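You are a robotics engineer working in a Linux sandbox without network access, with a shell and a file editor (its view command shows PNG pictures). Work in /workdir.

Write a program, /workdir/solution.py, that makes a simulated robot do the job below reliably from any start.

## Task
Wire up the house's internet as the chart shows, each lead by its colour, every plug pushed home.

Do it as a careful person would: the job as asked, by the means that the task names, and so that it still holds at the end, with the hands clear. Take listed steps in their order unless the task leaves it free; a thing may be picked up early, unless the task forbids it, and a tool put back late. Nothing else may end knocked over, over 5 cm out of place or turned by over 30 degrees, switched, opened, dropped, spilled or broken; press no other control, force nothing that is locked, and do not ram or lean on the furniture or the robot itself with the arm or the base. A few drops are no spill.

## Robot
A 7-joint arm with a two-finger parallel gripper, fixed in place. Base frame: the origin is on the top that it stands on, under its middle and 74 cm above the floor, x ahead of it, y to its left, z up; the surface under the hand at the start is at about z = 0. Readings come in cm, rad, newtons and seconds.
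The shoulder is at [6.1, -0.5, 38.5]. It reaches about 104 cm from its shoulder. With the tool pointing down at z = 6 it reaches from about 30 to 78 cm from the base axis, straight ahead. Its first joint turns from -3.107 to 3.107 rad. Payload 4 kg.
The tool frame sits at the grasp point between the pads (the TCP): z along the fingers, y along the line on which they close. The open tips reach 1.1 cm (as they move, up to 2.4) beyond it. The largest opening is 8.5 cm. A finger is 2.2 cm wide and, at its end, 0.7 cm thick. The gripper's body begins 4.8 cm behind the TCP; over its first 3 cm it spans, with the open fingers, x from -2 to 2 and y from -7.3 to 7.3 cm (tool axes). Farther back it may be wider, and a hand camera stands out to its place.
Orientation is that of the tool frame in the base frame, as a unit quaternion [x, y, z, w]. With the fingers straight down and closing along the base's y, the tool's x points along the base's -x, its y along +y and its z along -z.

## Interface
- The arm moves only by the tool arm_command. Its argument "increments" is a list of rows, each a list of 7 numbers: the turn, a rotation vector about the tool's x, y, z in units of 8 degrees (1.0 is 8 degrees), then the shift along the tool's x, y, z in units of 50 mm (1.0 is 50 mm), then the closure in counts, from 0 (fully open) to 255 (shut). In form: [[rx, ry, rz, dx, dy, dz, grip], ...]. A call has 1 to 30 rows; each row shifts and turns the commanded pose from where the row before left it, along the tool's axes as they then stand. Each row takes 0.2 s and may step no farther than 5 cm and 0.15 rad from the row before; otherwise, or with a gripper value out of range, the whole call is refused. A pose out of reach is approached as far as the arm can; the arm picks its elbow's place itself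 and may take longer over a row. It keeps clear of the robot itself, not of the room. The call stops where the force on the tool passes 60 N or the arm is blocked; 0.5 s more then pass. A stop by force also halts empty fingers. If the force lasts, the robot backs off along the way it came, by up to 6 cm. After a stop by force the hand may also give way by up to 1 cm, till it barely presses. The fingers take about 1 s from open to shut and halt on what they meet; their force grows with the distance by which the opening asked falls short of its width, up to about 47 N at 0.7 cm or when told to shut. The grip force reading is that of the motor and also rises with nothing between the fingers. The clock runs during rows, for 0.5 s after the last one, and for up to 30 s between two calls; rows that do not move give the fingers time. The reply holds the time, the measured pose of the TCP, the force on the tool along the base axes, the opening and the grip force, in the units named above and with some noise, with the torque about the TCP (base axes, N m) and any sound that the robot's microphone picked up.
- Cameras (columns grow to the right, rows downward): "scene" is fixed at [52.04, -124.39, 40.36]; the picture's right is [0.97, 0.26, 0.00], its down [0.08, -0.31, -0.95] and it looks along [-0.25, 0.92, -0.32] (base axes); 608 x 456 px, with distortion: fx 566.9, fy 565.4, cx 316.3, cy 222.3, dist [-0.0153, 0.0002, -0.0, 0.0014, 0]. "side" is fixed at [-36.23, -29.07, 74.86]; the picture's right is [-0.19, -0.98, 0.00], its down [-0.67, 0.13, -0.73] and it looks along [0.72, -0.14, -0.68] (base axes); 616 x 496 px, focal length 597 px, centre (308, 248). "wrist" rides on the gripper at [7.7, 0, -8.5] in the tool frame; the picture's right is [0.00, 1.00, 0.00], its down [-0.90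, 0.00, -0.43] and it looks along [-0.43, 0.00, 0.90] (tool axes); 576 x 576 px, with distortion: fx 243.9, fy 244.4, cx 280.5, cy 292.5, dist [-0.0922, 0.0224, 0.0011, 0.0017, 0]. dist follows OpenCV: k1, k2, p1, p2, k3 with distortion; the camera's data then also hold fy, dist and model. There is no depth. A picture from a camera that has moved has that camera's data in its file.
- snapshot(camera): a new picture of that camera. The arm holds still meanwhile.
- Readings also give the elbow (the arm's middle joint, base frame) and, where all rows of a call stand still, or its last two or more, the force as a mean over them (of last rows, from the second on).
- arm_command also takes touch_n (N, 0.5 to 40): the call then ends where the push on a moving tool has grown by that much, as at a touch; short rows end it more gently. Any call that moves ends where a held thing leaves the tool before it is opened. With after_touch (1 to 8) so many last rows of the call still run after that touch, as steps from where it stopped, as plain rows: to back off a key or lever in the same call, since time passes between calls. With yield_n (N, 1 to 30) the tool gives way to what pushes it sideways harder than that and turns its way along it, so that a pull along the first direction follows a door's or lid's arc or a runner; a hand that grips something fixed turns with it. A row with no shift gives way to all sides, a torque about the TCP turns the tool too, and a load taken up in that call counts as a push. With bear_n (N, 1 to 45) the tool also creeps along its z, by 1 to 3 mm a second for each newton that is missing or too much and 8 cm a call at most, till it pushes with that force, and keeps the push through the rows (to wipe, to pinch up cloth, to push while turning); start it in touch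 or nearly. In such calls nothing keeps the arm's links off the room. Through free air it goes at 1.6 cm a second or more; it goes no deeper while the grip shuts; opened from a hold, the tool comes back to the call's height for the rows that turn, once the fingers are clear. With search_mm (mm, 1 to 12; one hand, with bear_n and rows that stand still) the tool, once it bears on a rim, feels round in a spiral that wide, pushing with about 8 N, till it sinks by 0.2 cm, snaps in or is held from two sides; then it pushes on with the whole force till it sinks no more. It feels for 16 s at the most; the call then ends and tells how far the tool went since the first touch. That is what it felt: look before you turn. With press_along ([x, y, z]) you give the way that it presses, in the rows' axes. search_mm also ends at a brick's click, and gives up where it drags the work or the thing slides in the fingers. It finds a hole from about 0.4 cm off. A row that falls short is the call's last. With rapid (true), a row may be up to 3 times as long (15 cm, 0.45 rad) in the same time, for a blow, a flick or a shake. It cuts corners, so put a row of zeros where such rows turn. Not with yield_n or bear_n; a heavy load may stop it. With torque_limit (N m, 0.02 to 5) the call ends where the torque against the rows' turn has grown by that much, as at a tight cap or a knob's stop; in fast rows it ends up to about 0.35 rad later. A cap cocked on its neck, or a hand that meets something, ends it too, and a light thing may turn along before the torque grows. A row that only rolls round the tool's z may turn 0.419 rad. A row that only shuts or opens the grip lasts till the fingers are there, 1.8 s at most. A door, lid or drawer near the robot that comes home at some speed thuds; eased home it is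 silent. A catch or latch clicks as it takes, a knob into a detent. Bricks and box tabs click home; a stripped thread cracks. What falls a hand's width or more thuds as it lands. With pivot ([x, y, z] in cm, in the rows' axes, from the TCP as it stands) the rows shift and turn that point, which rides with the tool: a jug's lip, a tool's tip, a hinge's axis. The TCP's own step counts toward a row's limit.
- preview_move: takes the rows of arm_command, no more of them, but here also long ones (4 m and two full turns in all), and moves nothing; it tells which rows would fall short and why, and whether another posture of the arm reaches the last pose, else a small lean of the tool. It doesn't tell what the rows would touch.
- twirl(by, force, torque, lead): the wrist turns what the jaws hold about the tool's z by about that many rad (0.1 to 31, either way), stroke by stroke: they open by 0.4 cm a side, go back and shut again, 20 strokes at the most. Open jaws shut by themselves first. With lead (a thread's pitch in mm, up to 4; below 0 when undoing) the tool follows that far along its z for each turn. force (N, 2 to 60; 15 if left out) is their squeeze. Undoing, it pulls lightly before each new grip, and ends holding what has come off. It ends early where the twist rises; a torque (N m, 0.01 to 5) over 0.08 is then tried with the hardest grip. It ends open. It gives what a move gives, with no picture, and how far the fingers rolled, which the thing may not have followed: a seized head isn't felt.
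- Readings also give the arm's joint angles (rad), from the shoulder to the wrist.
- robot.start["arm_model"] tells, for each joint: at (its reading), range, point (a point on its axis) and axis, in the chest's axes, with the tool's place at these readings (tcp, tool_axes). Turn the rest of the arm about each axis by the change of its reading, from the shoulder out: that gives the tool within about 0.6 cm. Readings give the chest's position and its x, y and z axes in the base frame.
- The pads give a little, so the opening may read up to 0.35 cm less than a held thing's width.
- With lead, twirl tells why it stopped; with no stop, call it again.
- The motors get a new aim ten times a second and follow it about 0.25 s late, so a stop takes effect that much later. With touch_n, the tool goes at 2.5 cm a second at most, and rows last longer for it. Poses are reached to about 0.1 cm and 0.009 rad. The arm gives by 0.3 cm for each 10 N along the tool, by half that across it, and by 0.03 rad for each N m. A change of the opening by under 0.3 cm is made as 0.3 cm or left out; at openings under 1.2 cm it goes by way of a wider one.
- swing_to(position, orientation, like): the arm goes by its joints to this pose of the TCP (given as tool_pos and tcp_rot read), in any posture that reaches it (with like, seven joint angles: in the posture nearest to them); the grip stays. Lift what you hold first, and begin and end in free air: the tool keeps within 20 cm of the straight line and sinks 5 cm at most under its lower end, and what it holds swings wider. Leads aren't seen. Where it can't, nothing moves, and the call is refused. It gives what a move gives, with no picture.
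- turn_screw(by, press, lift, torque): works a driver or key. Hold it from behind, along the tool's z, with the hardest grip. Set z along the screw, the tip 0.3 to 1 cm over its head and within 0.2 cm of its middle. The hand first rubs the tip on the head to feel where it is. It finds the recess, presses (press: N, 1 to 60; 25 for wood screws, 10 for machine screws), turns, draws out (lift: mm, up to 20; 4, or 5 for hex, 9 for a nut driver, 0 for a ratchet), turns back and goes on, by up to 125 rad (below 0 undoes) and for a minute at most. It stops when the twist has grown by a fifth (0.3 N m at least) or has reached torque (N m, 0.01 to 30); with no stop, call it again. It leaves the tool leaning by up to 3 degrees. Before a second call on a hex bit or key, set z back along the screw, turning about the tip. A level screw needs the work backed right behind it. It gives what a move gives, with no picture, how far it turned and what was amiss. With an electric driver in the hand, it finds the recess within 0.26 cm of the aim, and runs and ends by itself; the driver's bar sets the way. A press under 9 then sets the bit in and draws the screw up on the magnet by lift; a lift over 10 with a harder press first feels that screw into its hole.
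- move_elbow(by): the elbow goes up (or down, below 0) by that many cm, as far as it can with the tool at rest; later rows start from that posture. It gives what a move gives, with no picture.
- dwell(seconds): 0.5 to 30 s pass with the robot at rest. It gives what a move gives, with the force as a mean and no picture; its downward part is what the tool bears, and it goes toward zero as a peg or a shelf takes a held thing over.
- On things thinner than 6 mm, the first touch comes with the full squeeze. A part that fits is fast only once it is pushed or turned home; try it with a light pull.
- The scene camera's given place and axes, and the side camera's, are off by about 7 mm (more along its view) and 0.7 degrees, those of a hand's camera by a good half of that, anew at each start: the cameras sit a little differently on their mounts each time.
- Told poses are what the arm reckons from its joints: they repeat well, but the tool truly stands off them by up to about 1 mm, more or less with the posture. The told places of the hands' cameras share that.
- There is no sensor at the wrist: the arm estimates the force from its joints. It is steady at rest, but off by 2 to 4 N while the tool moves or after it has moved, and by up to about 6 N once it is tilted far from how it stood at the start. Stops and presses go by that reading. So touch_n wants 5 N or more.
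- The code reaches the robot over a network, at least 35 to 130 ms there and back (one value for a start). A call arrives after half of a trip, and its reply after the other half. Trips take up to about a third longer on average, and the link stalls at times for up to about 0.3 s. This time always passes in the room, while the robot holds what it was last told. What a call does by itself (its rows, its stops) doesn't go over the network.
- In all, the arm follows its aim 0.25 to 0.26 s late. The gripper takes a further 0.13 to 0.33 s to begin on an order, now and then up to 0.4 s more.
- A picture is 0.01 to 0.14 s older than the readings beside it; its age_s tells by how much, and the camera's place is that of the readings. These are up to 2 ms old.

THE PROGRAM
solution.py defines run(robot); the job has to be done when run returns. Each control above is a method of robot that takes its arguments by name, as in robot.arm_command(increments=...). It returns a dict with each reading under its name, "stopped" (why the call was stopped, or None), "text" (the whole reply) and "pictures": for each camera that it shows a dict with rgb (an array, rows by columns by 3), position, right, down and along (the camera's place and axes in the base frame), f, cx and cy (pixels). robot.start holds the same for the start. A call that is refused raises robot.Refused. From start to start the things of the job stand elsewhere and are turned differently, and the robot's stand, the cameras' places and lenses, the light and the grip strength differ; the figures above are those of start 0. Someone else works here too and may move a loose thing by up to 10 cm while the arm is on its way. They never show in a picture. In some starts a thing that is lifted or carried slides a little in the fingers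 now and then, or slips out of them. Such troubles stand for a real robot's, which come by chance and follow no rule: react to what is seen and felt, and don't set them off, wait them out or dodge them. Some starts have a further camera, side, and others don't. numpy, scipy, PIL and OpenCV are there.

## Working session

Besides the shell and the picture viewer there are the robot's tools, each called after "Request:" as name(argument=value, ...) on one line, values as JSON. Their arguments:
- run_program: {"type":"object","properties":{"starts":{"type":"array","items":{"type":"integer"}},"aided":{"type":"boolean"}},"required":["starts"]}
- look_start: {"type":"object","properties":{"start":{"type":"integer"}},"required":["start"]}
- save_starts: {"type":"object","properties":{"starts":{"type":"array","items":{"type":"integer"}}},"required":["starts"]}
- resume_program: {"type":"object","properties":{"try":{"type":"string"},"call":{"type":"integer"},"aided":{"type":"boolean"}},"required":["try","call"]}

Start 0 reads:
t: 0.0
tool_pos: [54.92, -8.51, 35.02]
tcp_rot: [0.0, 1.0, 0.0, 0.0]
force: [0.0, 0.0, 0.0]
wrist_torque: [0.0, 0.0, 0.0]
width: 8.53
finger_force: 0.1
joint angles: [0.283, 0.559, 0.768, 1.415, -0.389, 1.323, -2.637]
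elbow: [28.0, 5.61, 73.9]
chest position: [0.01, -0.0, 38.47]
chest axes: [[1.0, 0.0, 0.0], [0.0, 1.0, 0.0], [0.0, 0.0, 1.0]]
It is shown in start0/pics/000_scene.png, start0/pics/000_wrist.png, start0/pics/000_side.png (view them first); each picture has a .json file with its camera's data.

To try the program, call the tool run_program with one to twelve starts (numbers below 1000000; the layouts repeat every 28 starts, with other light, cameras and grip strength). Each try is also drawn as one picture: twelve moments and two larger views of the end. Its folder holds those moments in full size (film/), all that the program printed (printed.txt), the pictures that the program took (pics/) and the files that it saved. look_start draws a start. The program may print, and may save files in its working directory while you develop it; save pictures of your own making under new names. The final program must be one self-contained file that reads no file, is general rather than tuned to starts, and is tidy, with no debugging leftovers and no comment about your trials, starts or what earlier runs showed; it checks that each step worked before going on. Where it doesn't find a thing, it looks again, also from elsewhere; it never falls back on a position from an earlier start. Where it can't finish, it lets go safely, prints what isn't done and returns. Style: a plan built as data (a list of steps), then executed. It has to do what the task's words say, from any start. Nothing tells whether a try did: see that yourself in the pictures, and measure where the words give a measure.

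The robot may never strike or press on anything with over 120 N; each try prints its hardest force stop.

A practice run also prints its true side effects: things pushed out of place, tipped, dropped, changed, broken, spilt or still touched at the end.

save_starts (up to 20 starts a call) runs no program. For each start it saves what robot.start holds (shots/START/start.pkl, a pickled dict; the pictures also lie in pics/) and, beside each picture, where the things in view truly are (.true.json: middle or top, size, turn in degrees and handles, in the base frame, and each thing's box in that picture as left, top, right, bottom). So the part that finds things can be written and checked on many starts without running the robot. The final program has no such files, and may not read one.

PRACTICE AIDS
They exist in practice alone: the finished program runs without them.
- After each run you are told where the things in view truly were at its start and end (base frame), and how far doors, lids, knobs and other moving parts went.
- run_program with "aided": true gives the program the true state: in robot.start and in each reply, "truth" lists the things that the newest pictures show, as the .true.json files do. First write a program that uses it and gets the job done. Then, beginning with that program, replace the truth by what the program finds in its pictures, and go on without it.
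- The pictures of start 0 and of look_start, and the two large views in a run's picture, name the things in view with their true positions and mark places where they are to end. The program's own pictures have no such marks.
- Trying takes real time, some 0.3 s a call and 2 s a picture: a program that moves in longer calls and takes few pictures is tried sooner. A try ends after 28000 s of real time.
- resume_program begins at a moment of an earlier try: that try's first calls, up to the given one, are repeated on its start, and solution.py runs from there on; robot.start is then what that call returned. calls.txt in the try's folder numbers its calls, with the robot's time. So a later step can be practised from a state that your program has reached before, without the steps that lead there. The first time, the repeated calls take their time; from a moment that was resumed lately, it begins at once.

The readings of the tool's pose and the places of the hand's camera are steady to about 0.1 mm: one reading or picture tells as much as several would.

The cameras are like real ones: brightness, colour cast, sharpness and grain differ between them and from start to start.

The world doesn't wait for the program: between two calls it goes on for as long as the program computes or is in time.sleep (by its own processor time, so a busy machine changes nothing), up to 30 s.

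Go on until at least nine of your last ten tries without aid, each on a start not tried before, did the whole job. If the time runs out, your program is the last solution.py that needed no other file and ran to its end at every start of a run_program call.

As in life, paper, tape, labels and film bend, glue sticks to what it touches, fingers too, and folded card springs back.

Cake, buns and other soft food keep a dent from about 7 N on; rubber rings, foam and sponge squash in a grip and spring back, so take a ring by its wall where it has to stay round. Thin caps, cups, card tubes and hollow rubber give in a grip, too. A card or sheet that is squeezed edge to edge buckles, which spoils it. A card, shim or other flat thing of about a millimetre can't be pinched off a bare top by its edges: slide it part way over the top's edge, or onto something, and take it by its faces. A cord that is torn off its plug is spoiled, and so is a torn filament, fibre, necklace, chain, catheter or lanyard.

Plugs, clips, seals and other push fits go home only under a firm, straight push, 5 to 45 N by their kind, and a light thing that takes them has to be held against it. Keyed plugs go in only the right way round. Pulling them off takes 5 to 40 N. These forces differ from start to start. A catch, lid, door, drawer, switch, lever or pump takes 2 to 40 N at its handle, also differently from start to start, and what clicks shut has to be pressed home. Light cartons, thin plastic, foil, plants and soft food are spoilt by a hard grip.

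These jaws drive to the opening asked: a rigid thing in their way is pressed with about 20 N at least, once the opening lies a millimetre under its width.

```bash
cd /workdir; ls -laR . | head -50; for f in start0/pics/*.json; do echo $f; cat $f; echo; done; nproc; free -g; python3 -V; pip list 2>/dev/null
```

```text
.:
total 16
drwxr-xr-x  4 agent agent 4096 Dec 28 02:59 .
drwxr-xr-x 22 root  root  4096 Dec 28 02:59 ..
drwxr-xr-x  2 agent agent 4096 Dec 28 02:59 pics
drwxr-xr-x  3 agent agent 4096 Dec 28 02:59 start0

./pics:
total 8
drwxr-xr-x 2 agent agent 4096 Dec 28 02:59 .
drwxr-xr-x 4 agent agent 4096 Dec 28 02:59 ..

./start0:
total 12
drwxr-xr-x 3 agent agent 4096 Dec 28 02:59 .
drwxr-xr-x 4 agent agent 4096 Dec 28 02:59 ..
drwxr-xr-x 2 agent agent 4096 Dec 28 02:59 pics

./start0/pics:
total 1340
drwxr-xr-x 2 agent agent   4096 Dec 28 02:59 .
drwxr-xr-x 3 agent agent   4096 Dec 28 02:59 ..
-rw-r--r-- 1 agent agent    271 Jan  1  1970 000_scene.json
-rw-r--r-- 1 agent agent 397444 Jan  1  1970 000_scene.png
-rw-r--r-- 1 agent agent    197 Jan  1  1970 000_side.json
-rw-r--r-- 1 agent agent 410301 Jan  1  1970 000_side.png
-rw-r--r-- 1 agent agent    268 Jan  1  1970 000_wrist.json
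-rw-r--r-- 1 agent agent 533767 Jan  1  1970 000_wrist.png
start0/pics/000_scene.json
{"position": [52.04, -124.39, 40.36], "right": [0.966, 0.2587, 0.0], "down": [0.0827, -0.3089, -0.9475], "along": [-0.2451, 0.9153, -0.3197], "f": 566.9, "cx": 316.3, "cy": 222.3, "fy": 565.4, "dist": [-0.0153, 0.0002, -0.0, 0.0014, 0], "model": "radial", "age_s": 0.075}
start0/pics/000_side.json
{"position": [-36.23, -29.07, 74.86], "right": [-0.1885, -0.9821, 0.0], "down": [-0.6711, 0.1288, -0.7301], "along": [0.717, -0.1376, -0.6834], "f": 597.4, "cx": 308.0, "cy": 248.0, "age_s": 0.101}
start0/pics/000_wrist.json
{"position": [47.23, -8.56, 43.51], "right": [-0.0008, 1.0, 0.0004], "down": [0.902, 0.0006, 0.4316], "along": [0.4316, 0.0006, -0.902], "f": 243.9, "cx": 280.5, "cy": 292.5, "fy": 244.4, "dist": [-0.0922, 0.0224, 0.0011, 0.0017, 0], "model": "radial", "age_s": 0.034}
2
               total        used        free      shared  buff/cache   available
Mem:               3           0           3           0           0           3
Swap:              0           0           0
Python 3.13.15
```

View /workdir/start0/pics/000_scene.png

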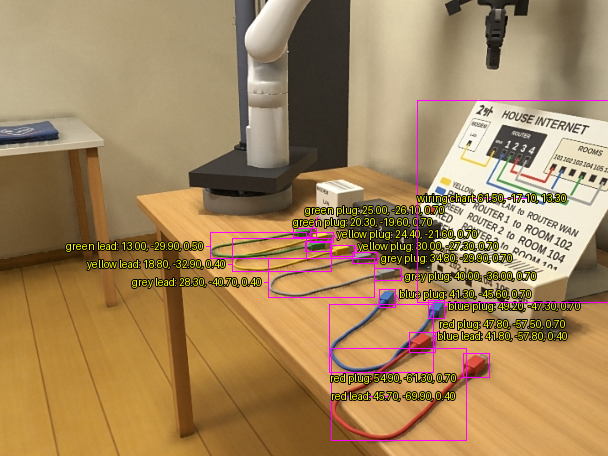

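View /workdir/start0/pics/000_wrist.png

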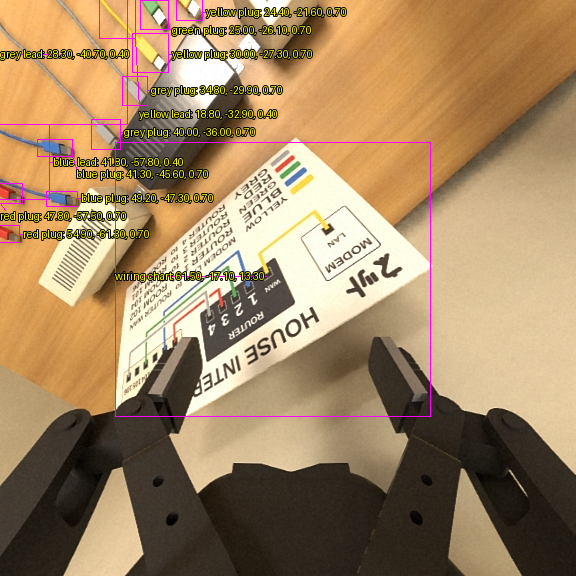

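View /workdir/start0/pics/000_side.png

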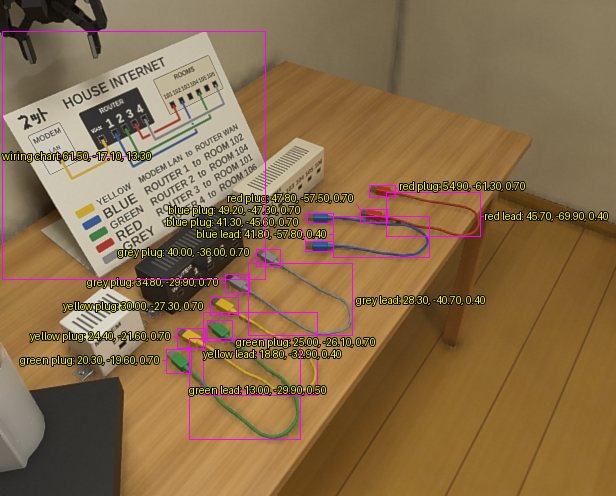

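Request:
save_starts(starts=[0,1,2,3,4,5,6,7,8,9,10,11,12,13,14,15,16,17,18,19])

```text
shots/0: start.pkl, pics/000_scene.true.json, pics/000_wrist.true.json, pics/000_side.true.json
shots/1: start.pkl, pics/000_scene.true.json, pics/000_wrist.true.json, pics/000_side.true.json
shots/2: start.pkl, pics/000_scene.true.json, pics/000_wrist.true.json, pics/000_side.true.json
shots/3: start.pkl, pics/000_scene.true.json, pics/000_wrist.true.json, pics/000_side.true.json
shots/4: start.pkl, pics/000_scene.true.json, pics/000_wrist.true.json, pics/000_side.true.json
shots/5: start.pkl, pics/000_scene.true.json, pics/000_wrist.true.json, pics/000_side.true.json
shots/6: start.pkl, pics/000_scene.true.json, pics/000_wrist.true.json, pics/000_side.true.json
shots/7: start.pkl, pics/000_scene.true.json, pics/000_wrist.true.json, pics/000_side.true.json
shots/8: start.pkl, pics/000_scene.true.json, pics/000_wrist.true.json, pics/000_side.true.json
shots/9: start.pkl, pics/000_scene.true.json, pics/000_wrist.true.json, pics/000_side.true.json
shots/10: start.pkl, pics/000_scene.true.json, pics/000_wrist.true.json, pics/000_side.true.json
shots/11: start.pkl, pics/000_scene.true.json, pics/000_wrist.true.json, pics/000_side.true.json
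shots/12: start.pkl, pics/000_scene.true.json, pics/000_wrist.true.json, pics/000_side.true.json
shots/13: start.pkl, pics/000_scene.true.json, pics/000_wrist.true.json, pics/000_side.true.json
shots/14: start.pkl, pics/000_scene.true.json, pics/000_wrist.true.json, pics/000_side.true.json
shots/15: start.pkl, pics/000_scene.true.json, pics/000_wrist.true.json, pics/000_side.true.json
shots/16: start.pkl, pics/000_scene.true.json, pics/000_wrist.true.json, pics/000_side.true.json
shots/17: start.pkl, pics/000_scene.true.json, pics/000_wrist.true.json, pics/000_side.true.json
shots/18: start.pkl, pics/000_scene.true.json, pics/000_wrist.true.json, pics/000_side.true.json
shots/19: start.pkl, pics/000_scene.true.json, pics/000_wrist.true.json, pics/000_side.true.json
```

Request:
save_starts(starts=[20,21,22,23,24,25,26,27,28,29,30,31])

```text
shots/20: start.pkl, pics/000_scene.true.json, pics/000_wrist.true.json, pics/000_side.true.json
shots/21: start.pkl, pics/000_scene.true.json, pics/000_wrist.true.json, pics/000_side.true.json
shots/22: start.pkl, pics/000_scene.true.json, pics/000_wrist.true.json, pics/000_side.true.json
shots/23: start.pkl, pics/000_scene.true.json, pics/000_wrist.true.json, pics/000_side.true.json
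shots/24: start.pkl, pics/000_scene.true.json, pics/000_wrist.true.json, pics/000_side.true.json
shots/25: start.pkl, pics/000_scene.true.json, pics/000_wrist.true.json, pics/000_side.true.json
shots/26: start.pkl, pics/000_scene.true.json, pics/000_wrist.true.json, pics/000_side.true.json
shots/27: start.pkl, pics/000_scene.true.json, pics/000_wrist.true.json, pics/000_side.true.json
shots/28: start.pkl, pics/000_scene.true.json, pics/000_wrist.true.json, pics/000_side.true.json
shots/29: start.pkl, pics/000_scene.true.json, pics/000_wrist.true.json, pics/000_side.true.json
shots/30: start.pkl, pics/000_scene.true.json, pics/000_wrist.true.json, pics/000_side.true.json
shots/31: start.pkl, pics/000_scene.true.json, pics/000_wrist.true.json, pics/000_side.true.json
```

```bash
cd /workdir; ls -R shots/0; for c in scene wrist side; do python3 -c "
import json
d=json.load(open('shots/0/pics/000_$c.true.json'))
print(type(d))
for x in (d if isinstance(d,list) else d.items()): print(x)
"; done; python3 -c "
import pickle
d=pickle.load(open('shots/0/start.pkl','rb'))
for k,v in d.items():
    if k=='pictures':
        for c,p in v.items(): print(c,{a:(b if a!='rgb' else b.shape) for a,b in p.items()})
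    else: print(k,v)
"
```

```text
shots/0:
pics
start.pkl

shots/0/pics:
000_scene.json
000_scene.png
000_scene.true.json
000_side.json
000_side.png
000_side.true.json
000_wrist.json
000_wrist.png
000_wrist.true.json
<class 'dict'>
('time_s', 0.0)
('things', [{'name': 'yellow lead', 'centre': [18.8, -32.9, 0.4], 'corners': [[11.9, -35.7, 0.2], [14.8, -39.5, 0.2], [28.4, -28.9, 0.7], [22.8, -23.3, 0.7]], 'top_z': 0.8, 'box': [232, 238, 331, 271]}, {'name': 'yellow plug', 'centre': [24.4, -21.6, 0.7], 'size': [1.6, 1.4, 5.1], 'yaw': -43.0, 'tilt': 90, 'foot_top_z': [0.0, 1.4], 'box': [310, 232, 333, 242]}, {'name': 'yellow plug', 'centre': [30.0, -27.3, 0.7], 'size': [1.6, 1.4, 5.1], 'yaw': -45.0, 'tilt': 90, 'foot_top_z': [0.0, 1.4], 'box': [330, 245, 354, 256]}, {'name': 'blue lead', 'centre': [41.8, -57.8, 0.4], 'corners': [[36.7, -63.1, 0.2], [41.8, -65.2, 0.2], [48.7, -49.6, 0.7], [40.9, -47.9, 0.7]], 'top_z': 0.8, 'box': [329, 304, 433, 372]}, {'name': 'blue plug', 'centre': [41.3, -45.6, 0.7], 'size': [1.6, 1.4, 5.1], 'yaw': -12.0, 'tilt': 90, 'foot_top_z': [0.0, 1.4], 'box': [379, 289, 395, 307]}, {'name': 'blue plug', 'centre': [49.2, -47.3, 0.7], 'size': [1.6, 1.4, 5.1], 'yaw': -12.0, 'tilt': 90, 'foot_top_z': [0.0, 1.4], 'box': [428, 300, 444, 318]}, {'name': 'green lead', 'centre': [13.0, -29.9, 0.5], 'corners': [[8.2, -35.7, 0.6], [23.1, -27.5, 0.7], [18.4, -21.0, 0.7], [5.4, -32.2, 0.3]], 'top_z': 0.8, 'box': [210, 232, 306, 258]}, {'name': 'green plug', 'centre': [20.3, -19.6, 0.7], 'size': [1.6, 1.4, 5.1], 'yaw': -54.0, 'tilt': 90, 'foot_top_z': [0.0, 1.4], 'box': [293, 228, 316, 237]}, {'name': 'green plug', 'centre': [25.0, -26.1, 0.7], 'size': [1.6, 1.4, 5.1], 'yaw': -53.0, 'tilt': 90, 'foot_top_z': [0.0, 1.4], 'box': [305, 241, 331, 251]}, {'name': 'red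 lead', 'centre': [45.7, -69.9, 0.4], 'corners': [[39.6, -74.1, 0.2], [45.6, -77.3, 0.2], [53.7, -63.4, 0.7], [46.7, -59.6, 0.7]], 'top_z': 0.8, 'box': [331, 348, 466, 440]}, {'name': 'red plug', 'centre': [47.8, -57.5, 0.7], 'size': [1.6, 1.4, 5.1], 'yaw': -28.0, 'tilt': 90, 'foot_top_z': [0.0, 1.4], 'box': [409, 332, 435, 352]}, {'name': 'red plug', 'centre': [54.9, -61.3, 0.7], 'size': [1.6, 1.4, 5.1], 'yaw': -28.0, 'tilt': 90, 'foot_top_z': [0.0, 1.4], 'box': [463, 353, 489, 377]}, {'name': 'grey lead', 'centre': [28.3, -40.7, 0.4], 'corners': [[25.5, -47.4, 0.2], [38.2, -37.5, 0.7], [33.0, -31.4, 0.7], [21.6, -42.4, 0.2]], 'top_z': 0.8, 'box': [268, 258, 374, 297]}, {'name': 'grey plug', 'centre': [34.8, -29.9, 0.7], 'size': [1.6, 1.4, 5.1], 'yaw': -50.0, 'tilt': 90, 'foot_top_z': [0.0, 1.4], 'box': [352, 252, 377, 263]}, {'name': 'grey plug', 'centre': [40.0, -36.0, 0.7], 'size': [1.6, 1.4, 5.1], 'yaw': -50.0, 'tilt': 90, 'foot_top_z': [0.0, 1.4], 'box': [374, 268, 401, 280]}, {'name': 'wiring chart', 'centre': [61.5, -17.1, 13.3], 'size': [42.0, 19.3, 26.5], 'yaw': -52.0, 'tilt': 0, 'foot_top_z': [0.0, 26.5], 'box': [417, 100, 635, 302]}])
<class 'dict'>
('time_s', 0.0)
('things', [{'name': 'yellow lead', 'centre': [18.8, -32.9, 0.4], 'corners': [[11.9, -35.7, 0.2], [14.8, -39.5, 0.2], [28.4, -28.9, 0.7], [22.8, -23.3, 0.7]], 'top_z': 0.8, 'box': [99, -1, 135, 38]}, {'name': 'yellow plug', 'centre': [24.4, -21.6, 0.7], 'size': [1.6, 1.4, 5.1], 'yaw': -43.0, 'tilt': 90, 'foot_top_z': [0.0, 1.4], 'box': [176, -1, 202, 20]}, {'name': 'yellow plug', 'centre': [30.0, -27.3, 0.7], 'size': [1.6, 1.4, 5.1], 'yaw': -45.0, 'tilt': 90, 'foot_top_z': [0.0, 1.4], 'box': [132, 33, 168, 72]}, {'name': 'blue lead', 'centre': [41.8, -57.8, 0.4], 'corners': [[36.7, -63.1, 0.2], [41.8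, -65.2, 0.2], [48.7, -49.6, 0.7], [40.9, -47.9, 0.7]], 'top_z': 0.8, 'box': [-11, 124, 49, 199]}, {'name': 'blue plug', 'centre': [41.3, -45.6, 0.7], 'size': [1.6, 1.4, 5.1], 'yaw': -12.0, 'tilt': 90, 'foot_top_z': [0.0, 1.4], 'box': [37, 139, 72, 156]}, {'name': 'blue plug', 'centre': [49.2, -47.3, 0.7], 'size': [1.6, 1.4, 5.1], 'yaw': -12.0, 'tilt': 90, 'foot_top_z': [0.0, 1.4], 'box': [46, 191, 77, 206]}, {'name': 'green lead', 'centre': [13.0, -29.9, 0.5], 'corners': [[8.2, -35.7, 0.6], [23.1, -27.5, 0.7], [18.4, -21.0, 0.7], [5.4, -32.2, 0.3]], 'top_z': 0.8}, {'name': 'green plug', 'centre': [20.3, -19.6, 0.7], 'size': [1.6, 1.4, 5.1], 'yaw': -54.0, 'tilt': 90, 'foot_top_z': [0.0, 1.4]}, {'name': 'green plug', 'centre': [25.0, -26.1, 0.7], 'size': [1.6, 1.4, 5.1], 'yaw': -53.0, 'tilt': 90, 'foot_top_z': [0.0, 1.4], 'box': [140, 0, 168, 29]}, {'name': 'red lead', 'centre': [45.7, -69.9, 0.4], 'corners': [[39.6, -74.1, 0.2], [45.6, -77.3, 0.2], [53.7, -63.4, 0.7], [46.7, -59.6, 0.7]], 'top_z': 0.8}, {'name': 'red plug', 'centre': [47.8, -57.5, 0.7], 'size': [1.6, 1.4, 5.1], 'yaw': -28.0, 'tilt': 90, 'foot_top_z': [0.0, 1.4], 'box': [-11, 183, 22, 203]}, {'name': 'red plug', 'centre': [54.9, -61.3, 0.7], 'size': [1.6, 1.4, 5.1], 'yaw': -28.0, 'tilt': 90, 'foot_top_z': [0.0, 1.4], 'box': [-12, 225, 19, 242]}, {'name': 'grey lead', 'centre': [28.3, -40.7, 0.4], 'corners': [[25.5, -47.4, 0.2], [38.2, -37.5, 0.7], [33.0, -31.4, 0.7], [21.6, -42.4, 0.2]], 'top_z': 0.8, 'box': [-25, -15, 127, 124]}, {'name': 'grey plug', 'centre': [34.8, -29.9, 0.7], 'size': [1.6, 1.4, 5.1], 'yaw': -50.0, 'tilt': 90, 'foot_top_z': [0.0, 1.4], 'box': [122, 76, 147, 105]}, {'name': 'grey plug', 'centre': [40.0, -36.0, 0.7], 'size': [1.6, 1.4, 5.1], 'yaw': -50.0, 'tilt': 90, 'foot_top_z': [0.0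, 1.4], 'box': [91, 119, 120, 149]}, {'name': 'wiring chart', 'centre': [61.5, -17.1, 13.3], 'size': [42.0, 19.3, 26.5], 'yaw': -52.0, 'tilt': 0, 'foot_top_z': [0.0, 26.5], 'box': [115, 142, 430, 416]}])
<class 'dict'>
('time_s', 0.0)
('things', [{'name': 'yellow lead', 'centre': [18.8, -32.9, 0.4], 'corners': [[11.9, -35.7, 0.2], [14.8, -39.5, 0.2], [28.4, -28.9, 0.7], [22.8, -23.3, 0.7]], 'top_z': 0.8, 'box': [203, 312, 317, 395]}, {'name': 'yellow plug', 'centre': [24.4, -21.6, 0.7], 'size': [1.6, 1.4, 5.1], 'yaw': -43.0, 'tilt': 90, 'foot_top_z': [0.0, 1.4], 'box': [177, 328, 205, 348]}, {'name': 'yellow plug', 'centre': [30.0, -27.3, 0.7], 'size': [1.6, 1.4, 5.1], 'yaw': -45.0, 'tilt': 90, 'foot_top_z': [0.0, 1.4], 'box': [210, 297, 238, 315]}, {'name': 'blue lead', 'centre': [41.8, -57.8, 0.4], 'corners': [[36.7, -63.1, 0.2], [41.8, -65.2, 0.2], [48.7, -49.6, 0.7], [40.9, -47.9, 0.7]], 'top_z': 0.8, 'box': [333, 216, 429, 257]}, {'name': 'blue plug', 'centre': [41.3, -45.6, 0.7], 'size': [1.6, 1.4, 5.1], 'yaw': -12.0, 'tilt': 90, 'foot_top_z': [0.0, 1.4], 'box': [305, 241, 333, 251]}, {'name': 'blue plug', 'centre': [49.2, -47.3, 0.7], 'size': [1.6, 1.4, 5.1], 'yaw': -12.0, 'tilt': 90, 'foot_top_z': [0.0, 1.4], 'box': [307, 213, 333, 223]}, {'name': 'green lead', 'centre': [13.0, -29.9, 0.5], 'corners': [[8.2, -35.7, 0.6], [23.1, -27.5, 0.7], [18.4, -21.0, 0.7], [5.4, -32.2, 0.3]], 'top_z': 0.8, 'box': [189, 338, 300, 439]}, {'name': 'green plug', 'centre': [20.3, -19.6, 0.7], 'size': [1.6, 1.4, 5.1], 'yaw': -54.0, 'tilt': 90, 'foot_top_z': [0.0, 1.4], 'box': [166, 349, 191, 373]}, {'name': 'green plug', 'centre': [25.0, -26.1, 0.7], 'size': [1.6, 1.4, 5.1], 'yaw': -53.0, 'tilt': 90, 'foot_top_z': [0.0, 1.4], 'box': [207, 320, 232, 341]}, {'name': 'red lead', 'centre':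 [45.7, -69.9, 0.4], 'corners': [[39.6, -74.1, 0.2], [45.6, -77.3, 0.2], [53.7, -63.4, 0.7], [46.7, -59.6, 0.7]], 'top_z': 0.8, 'box': [386, 192, 480, 236]}, {'name': 'red plug', 'centre': [47.8, -57.5, 0.7], 'size': [1.6, 1.4, 5.1], 'yaw': -28.0, 'tilt': 90, 'foot_top_z': [0.0, 1.4], 'box': [360, 209, 387, 222]}, {'name': 'red plug', 'centre': [54.9, -61.3, 0.7], 'size': [1.6, 1.4, 5.1], 'yaw': -28.0, 'tilt': 90, 'foot_top_z': [0.0, 1.4], 'box': [369, 185, 395, 197]}, {'name': 'grey lead', 'centre': [28.3, -40.7, 0.4], 'corners': [[25.5, -47.4, 0.2], [38.2, -37.5, 0.7], [33.0, -31.4, 0.7], [21.6, -42.4, 0.2]], 'top_z': 0.8, 'box': [248, 263, 352, 335]}, {'name': 'grey plug', 'centre': [34.8, -29.9, 0.7], 'size': [1.6, 1.4, 5.1], 'yaw': -50.0, 'tilt': 90, 'foot_top_z': [0.0, 1.4], 'box': [225, 274, 249, 292]}, {'name': 'grey plug', 'centre': [40.0, -36.0, 0.7], 'size': [1.6, 1.4, 5.1], 'yaw': -50.0, 'tilt': 90, 'foot_top_z': [0.0, 1.4], 'box': [256, 249, 280, 266]}, {'name': 'wiring chart', 'centre': [61.5, -17.1, 13.3], 'size': [42.0, 19.3, 26.5], 'yaw': -52.0, 'tilt': 0, 'foot_top_z': [0.0, 26.5], 'box': [2, 31, 265, 279]}])
stopped None
text t: 0.0
tool_pos: [54.92, -8.51, 35.02]
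tcp_rot: [0.0, 1.0, 0.0, 0.0]
force: [0.0, 0.0, 0.0]
wrist_torque: [0.0, 0.0, 0.0]
width: 8.53
finger_force: 0.1
joint angles: [0.283, 0.559, 0.768, 1.415, -0.389, 1.323, -2.637]
elbow: [28.0, 5.61, 73.9]
chest position: [0.01, -0.0, 38.47]
chest axes: [[1.0, 0.0, 0.0], [0.0, 1.0, 0.0], [0.0, 0.0, 1.0]]
t 0.0
tool_pos [54.92, -8.51, 35.02]
tcp_rot [0.0, 1.0, 0.0, 0.0]
force [0.0, 0.0, 0.0]
wrist_torque [0.0, 0.0, 0.0]
width 8.53
finger_force 0.1
joint angles [0.283, 0.559, 0.768, 1.415, -0.389, 1.323, -2.637]
elbow [28.0, 5.61, 73.9]
chest position [0.01, -0.0, 38.47]
chest axes [[1.0, 0.0, 0.0], [0.0, 1.0, 0.0], [0.0, 0.0, 1.0]]
scene {'position': array([  52.04, -124.39,   40.36]), 'right': array([0.966 , 0.2587, 0.    ]), 'down': array([ 0.0827, -0.3089, -0.9475]), 'along': array([-0.2451,  0.9153, -0.3197]), 'f': 566.9, 'cx': 316.3, 'cy': 222.3, 'fy': 565.4, 'dist': array([-0.0153,  0.0002, -0.    ,  0.0014,  0.    ]), 'model': 'radial', 'age_s': 0.075, 'rgb': (456, 608, 3)}
wrist {'position': array([47.23, -8.56, 43.51]), 'right': array([-8.e-04,  1.e+00,  4.e-04]), 'down': array([9.020e-01, 6.000e-04, 4.316e-01]), 'along': array([ 4.316e-01,  6.000e-04, -9.020e-01]), 'f': 243.9, 'cx': 280.5, 'cy': 292.5, 'fy': 244.4, 'dist': array([-0.0922,  0.0224,  0.0011,  0.0017,  0.    ]), 'model': 'radial', 'age_s': 0.034, 'rgb': (576, 576, 3)}
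side {'position': array([-36.23, -29.07,  74.86]), 'right': array([-0.1885, -0.9821,  0.    ]), 'down': array([-0.6711,  0.1288, -0.7301]), 'along': array([ 0.717 , -0.1376, -0.6834]), 'f': 597.4, 'cx': 308.0, 'cy': 248.0, 'age_s': 0.101, 'rgb': (496, 616, 3)}
arm_model {'at': [0.28222, 0.55885, 0.76794, 1.41529, -0.38991, 1.32261, -2.63719], 'range': [[-3.05433, 3.05433], [-2.19911, 2.19911], [-3.05433, 3.05433], [0.03491, 2.53073], [-3.05433, 3.05433], [-2.04204, 2.04204], [-3.05433, 3.05433]], 'point': [[6.0, 0.0, -12.83], [6.15, -0.52, 0.0], [17.04, 1.98, 17.84], [27.99, 5.63, 35.44], [45.91, -3.59, 30.09], [54.91, -8.54, 27.49], [54.92, -8.52, 10.74]], 'axis': [[0.0, 0.0, 1.0], [-0.2784, 0.9605, 0.0], [-0.5093, -0.1476, -0.8478], [0.3653, 0.8549, -0.3683], [-0.8487, 0.4685, 0.2456], [0.4833, 0.8755, 0.0001], [-0.0002, 0.0, 1.0]], 'slides': [False, False, False, False, False, False, False], 'tcp': [54.92, -8.52, -3.46], 'tool_axes': [[-1.0, 0.0001, -0.0002], [0.0001, 1.0, 0.0], [0.0002, 0.0, -1.0]]}
```

```bash
cd /workdir; mkdir -p tmp; cat > mont.py <<'EOF'
import sys, cv2, numpy as np, pickle
def mont(ims, cols, w=None):
    H=max(i.shape[0] for i in ims); W=max(i.shape[1] for i in ims)
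    rows=(len(ims)+cols-1)//cols
    out=np.zeros((rows*H,cols*W,3),np.uint8)
    for k,i in enumerate(ims):
        if i.ndim==2: i=cv2.cvtColor(i,cv2.COLOR_GRAY2BGR)
        out[(k//cols)*H:(k//cols)*H+i.shape[0],(k%cols)*W:(k%cols)*W+i.shape[1]]=i
    if w: out=cv2.resize(out,(w,int(out.shape[0]*w/out.shape[1])),interpolation=cv2.INTER_AREA)
    return out
EOF
python3 -c "
from mont import *
import json
for s in range(32):
    d=pickle.load(open(f'shots/{s}/start.pkl','rb'))
    ch=None
    for c in d['pictures']:
        for t in json.load(open(f'shots/{s}/pics/000_{c}.true.json'))['things']:
            if t['name']=='wiring chart': ch=t
    print(s,d['tool_pos'],d['tcp_rot'],d['chest position'],list(d['pictures']),ch and (ch['centre'],ch['yaw'],ch['size']), np.round(d['pictures']['scene']['position']), d['pictures']['wrist']['f'], d['pictures']['wrist']['rgb'].shape)
for g in range(4):
    ims=[]
    for s in range(g*8,g*8+8):
        d=pickle.load(open(f'shots/{s}/start.pkl','rb'))
        im=d['pictures']['scene']['rgb'][:,:,::-1].copy()
        cv2.putText(im,str(s),(10,30),0,1,(0,0,255),2)
        ims.append(im)
    cv2.imwrite(f'tmp/m{g}.png',mont(ims,3))
"
```

```text
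0 [54.92, -8.51, 35.02] [0.0, 1.0, 0.0, 0.0] [0.01, -0.0, 38.47] ['scene', 'wrist', 'side'] ([61.5, -17.1, 13.3], -52.0, [42.0, 19.3, 26.5]) [  52. -124.   40.] 243.9 (576, 576, 3)
1 [7.55, -50.46, 28.69] [0.001, 1.0, 0.0, 0.0] [-0.0, -0.0, 38.48] ['scene', 'wrist', 'side'] None [-44. -40.  53.] 243.9 (576, 576, 3)
2 [49.76, -21.83, 28.96] [0.001, 1.0, 0.0, 0.001] [0.0, -0.01, 38.48] ['scene', 'wrist', 'side'] ([60.3, -17.2, 13.3], -46.0, [42.0, 19.3, 26.5]) [  83. -120.   39.] 243.9 (576, 576, 3)
3 [33.86, -25.75, 30.97] [0.002, 1.0, 0.0, 0.0] [-0.02, -0.01, 38.47] ['scene', 'wrist', 'side'] ([66.6, -34.7, 13.3], -45.0, [42.0, 19.3, 26.5]) [-80. -56.  66.] 243.9 (576, 576, 3)
4 [48.12, -7.07, 36.49] [-0.001, 1.0, 0.0, -0.001] [-0.02, 0.01, 38.49] ['scene', 'wrist', 'side'] ([37.8, 11.9, 13.3], 5.0, [42.0, 19.3, 26.5]) [125. -42.  52.] 243.9 (576, 576, 3)
5 [42.47, -35.3, 29.43] [0.0, 1.0, 0.0, 0.0] [-0.01, -0.01, 38.49] ['scene', 'wrist', 'side'] ([62.8, -26.8, 13.3], -39.0, [42.0, 19.3, 26.5]) [  75. -118.   40.] 243.9 (576, 576, 3)
6 [37.55, -34.56, 36.51] [0.0, 1.0, -0.001, 0.001] [0.01, -0.02, 38.48] ['scene', 'wrist', 'side'] ([52.3, -20.3, 13.3], -51.0, [42.0, 19.3, 26.5]) [  31. -127.   47.] 243.9 (576, 576, 3)
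7 [-4.77, -44.29, 32.24] [0.0, 1.0, 0.0, 0.0] [0.0, -0.01, 38.49] ['scene', 'wrist', 'side'] None [  43. -155.   62.] 243.9 (576, 576, 3)
8 [31.67, -28.33, 27.83] [0.0, 1.0, 0.0, 0.0] [-0.01, -0.0, 38.5] ['scene', 'wrist', 'side'] ([54.0, -22.2, 13.3], -51.0, [42.0, 19.3, 26.5]) [  32. -126.   53.] 243.9 (576, 576, 3)
9 [23.24, -43.49, 31.52] [0.001, 1.0, 0.0, 0.0] [-0.01, 0.01, 38.46] ['scene', 'wrist', 'side'] None [110. -71.  46.] 243.9 (576, 576, 3)
10 [35.72, -40.88, 33.51] [0.0, 1.0, -0.001, -0.001] [0.01, -0.01, 38.47] ['scene', 'wrist', 'side'] ([47.7, -23.6, 13.3], -47.0, [42.0, 19.3, 26.5]) [  45. -135.   35.] 243.9 (576, 576, 3)
11 [38.46, -26.36, 29.57] [0.0, 1.0, 0.0, 0.0] [0.01, -0.02, 38.48] ['scene', 'wrist', 'side'] None [116. -68.  38.] 243.9 (576, 576, 3)
12 [40.61, -19.6, 28.79] [0.001, 1.0, 0.0, 0.0] [-0.0, -0.01, 38.49] ['scene', 'wrist', 'side'] ([52.8, 18.7, 13.3], 3.0, [42.0, 19.3, 26.5]) [123. -40.  51.] 243.9 (576, 576, 3)
13 [38.61, -21.15, 30.55] [0.001, 1.0, 0.0, 0.0] [-0.01, 0.01, 38.48] ['scene', 'wrist', 'side'] None [116. -62.  49.] 243.9 (576, 576, 3)
14 [37.19, -39.19, 35.6] [0.003, 1.0, 0.0, 0.001] [-0.01, 0.0, 38.5] ['scene', 'wrist', 'side'] ([45.9, -15.4, 13.3], -47.0, [42.0, 19.3, 26.5]) [  41. -127.   47.] 243.9 (576, 576, 3)
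15 [41.85, 14.07, 35.71] [0.0, 1.0, 0.0, 0.0] [-0.02, 0.0, 38.47] ['scene', 'wrist', 'side'] ([29.5, 42.5, 13.3], 42.0, [42.0, 19.3, 26.5]) [128.  48.  45.] 243.9 (576, 576, 3)
16 [-12.42, -44.29, 34.44] [0.0, 1.0, 0.0, 0.0] [-0.01, -0.01, 38.48] ['scene', 'wrist', 'side'] None [-48.  -9.  37.] 243.9 (576, 576, 3)
17 [49.86, -21.67, 33.78] [-0.002, 1.0, -0.001, 0.001] [0.01, 0.02, 38.47] ['scene', 'wrist', 'side'] ([58.2, -21.6, 13.3], -42.0, [42.0, 19.3, 26.5]) [-50. -14.  39.] 243.9 (576, 576, 3)
18 [50.39, -20.32, 35.76] [0.0, 1.0, 0.0, 0.0] [0.01, -0.02, 38.5] ['scene', 'wrist', 'side'] ([49.6, -23.9, 13.3], -50.0, [42.0, 19.3, 26.5]) [-51.  -4.  34.] 243.9 (576, 576, 3)
19 [8.33, -44.16, 27.02] [0.0, 1.0, 0.0, 0.0] [-0.01, -0.0, 38.5] ['scene', 'wrist', 'side'] None [  74. -120.   33.] 243.9 (576, 576, 3)
20 [51.26, 1.22, 32.38] [-0.001, 1.0, 0.002, 0.0] [0.0, 0.02, 38.47] ['scene', 'wrist', 'side'] ([47.7, 13.7, 13.3], 10.0, [42.0, 19.3, 26.5]) [132. -42.  36.] 243.9 (576, 576, 3)
21 [45.11, 7.95, 34.83] [0.0, 1.0, 0.0, 0.001] [-0.01, 0.0, 38.47] ['scene', 'wrist', 'side'] ([40.9, 15.7, 13.3], 4.0, [42.0, 19.3, 26.5]) [131. -45.  39.] 243.9 (576, 576, 3)
22 [52.71, -13.25, 33.51] [0.0, 1.0, 0.0, 0.0] [0.01, 0.02, 38.47] ['scene', 'wrist', 'side'] ([63.9, -29.0, 13.3], -36.0, [42.0, 19.3, 26.5]) [-47. -32.  49.] 243.9 (576, 576, 3)
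23 [50.45, -18.52, 28.26] [0.001, 1.0, 0.0, 0.0] [0.0, -0.03, 38.47] ['scene', 'wrist', 'side'] ([46.2, -16.6, 13.3], -39.0, [42.0, 19.3, 26.5]) [  48. -116.   66.] 243.9 (576, 576, 3)
24 [34.46, -31.49, 29.14] [0.0, 1.0, 0.0, 0.0] [0.0, -0.0, 38.47] ['scene', 'wrist', 'side'] ([49.7, -4.0, 13.3], -38.0, [42.0, 19.3, 26.5]) [  68. -114.   45.] 243.9 (576, 576, 3)
25 [48.08, -16.81, 37.52] [0.0, 1.0, 0.0, 0.001] [0.02, -0.0, 38.49] ['scene', 'wrist', 'side'] ([62.8, -19.0, 13.3], -51.0, [42.0, 19.3, 26.5]) [  60. -123.   49.] 243.9 (576, 576, 3)
26 [40.71, -35.98, 33.06] [0.0, 1.0, 0.0, 0.0] [-0.0, 0.01, 38.49] ['scene', 'wrist', 'side'] ([57.6, -18.3, 13.3], -38.0, [42.0, 19.3, 26.5]) [  57. -125.   46.] 243.9 (576, 576, 3)
27 [41.87, -29.41, 35.35] [0.0, 1.0, 0.0, 0.0] [0.01, 0.0, 38.5] ['scene', 'wrist', 'side'] ([42.3, -20.3, 13.3], -44.0, [42.0, 19.3, 26.5]) [  38. -131.   54.] 243.9 (576, 576, 3)
28 [3.09, -46.58, 31.03] [0.001, 1.0, 0.0, 0.0] [0.02, 0.02, 38.48] ['scene', 'wrist', 'side'] None [  44. -126.   36.] 243.9 (576, 576, 3)
29 [38.24, -33.1, 27.77] [-0.002, 1.0, -0.001, -0.001] [0.01, -0.01, 38.47] ['scene', 'wrist', 'side'] ([60.6, -16.0, 13.3], -36.0, [42.0, 19.3, 26.5]) [-48. -35.  41.] 243.9 (576, 576, 3)
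30 [53.69, -10.16, 28.99] [0.0, 1.0, 0.0, 0.0] [-0.01, -0.0, 38.46] ['scene', 'wrist', 'side'] ([60.3, -17.2, 13.3], -46.0, [42.0, 19.3, 26.5]) [-30.   2.  42.] 243.9 (576, 576, 3)
31 [0.03, -48.2, 27.78] [0.0, 1.0, 0.0, 0.0] [-0.0, 0.0, 38.48] ['scene', 'wrist', 'side'] None [  56. -135.   37.] 243.9 (576, 576, 3)
```

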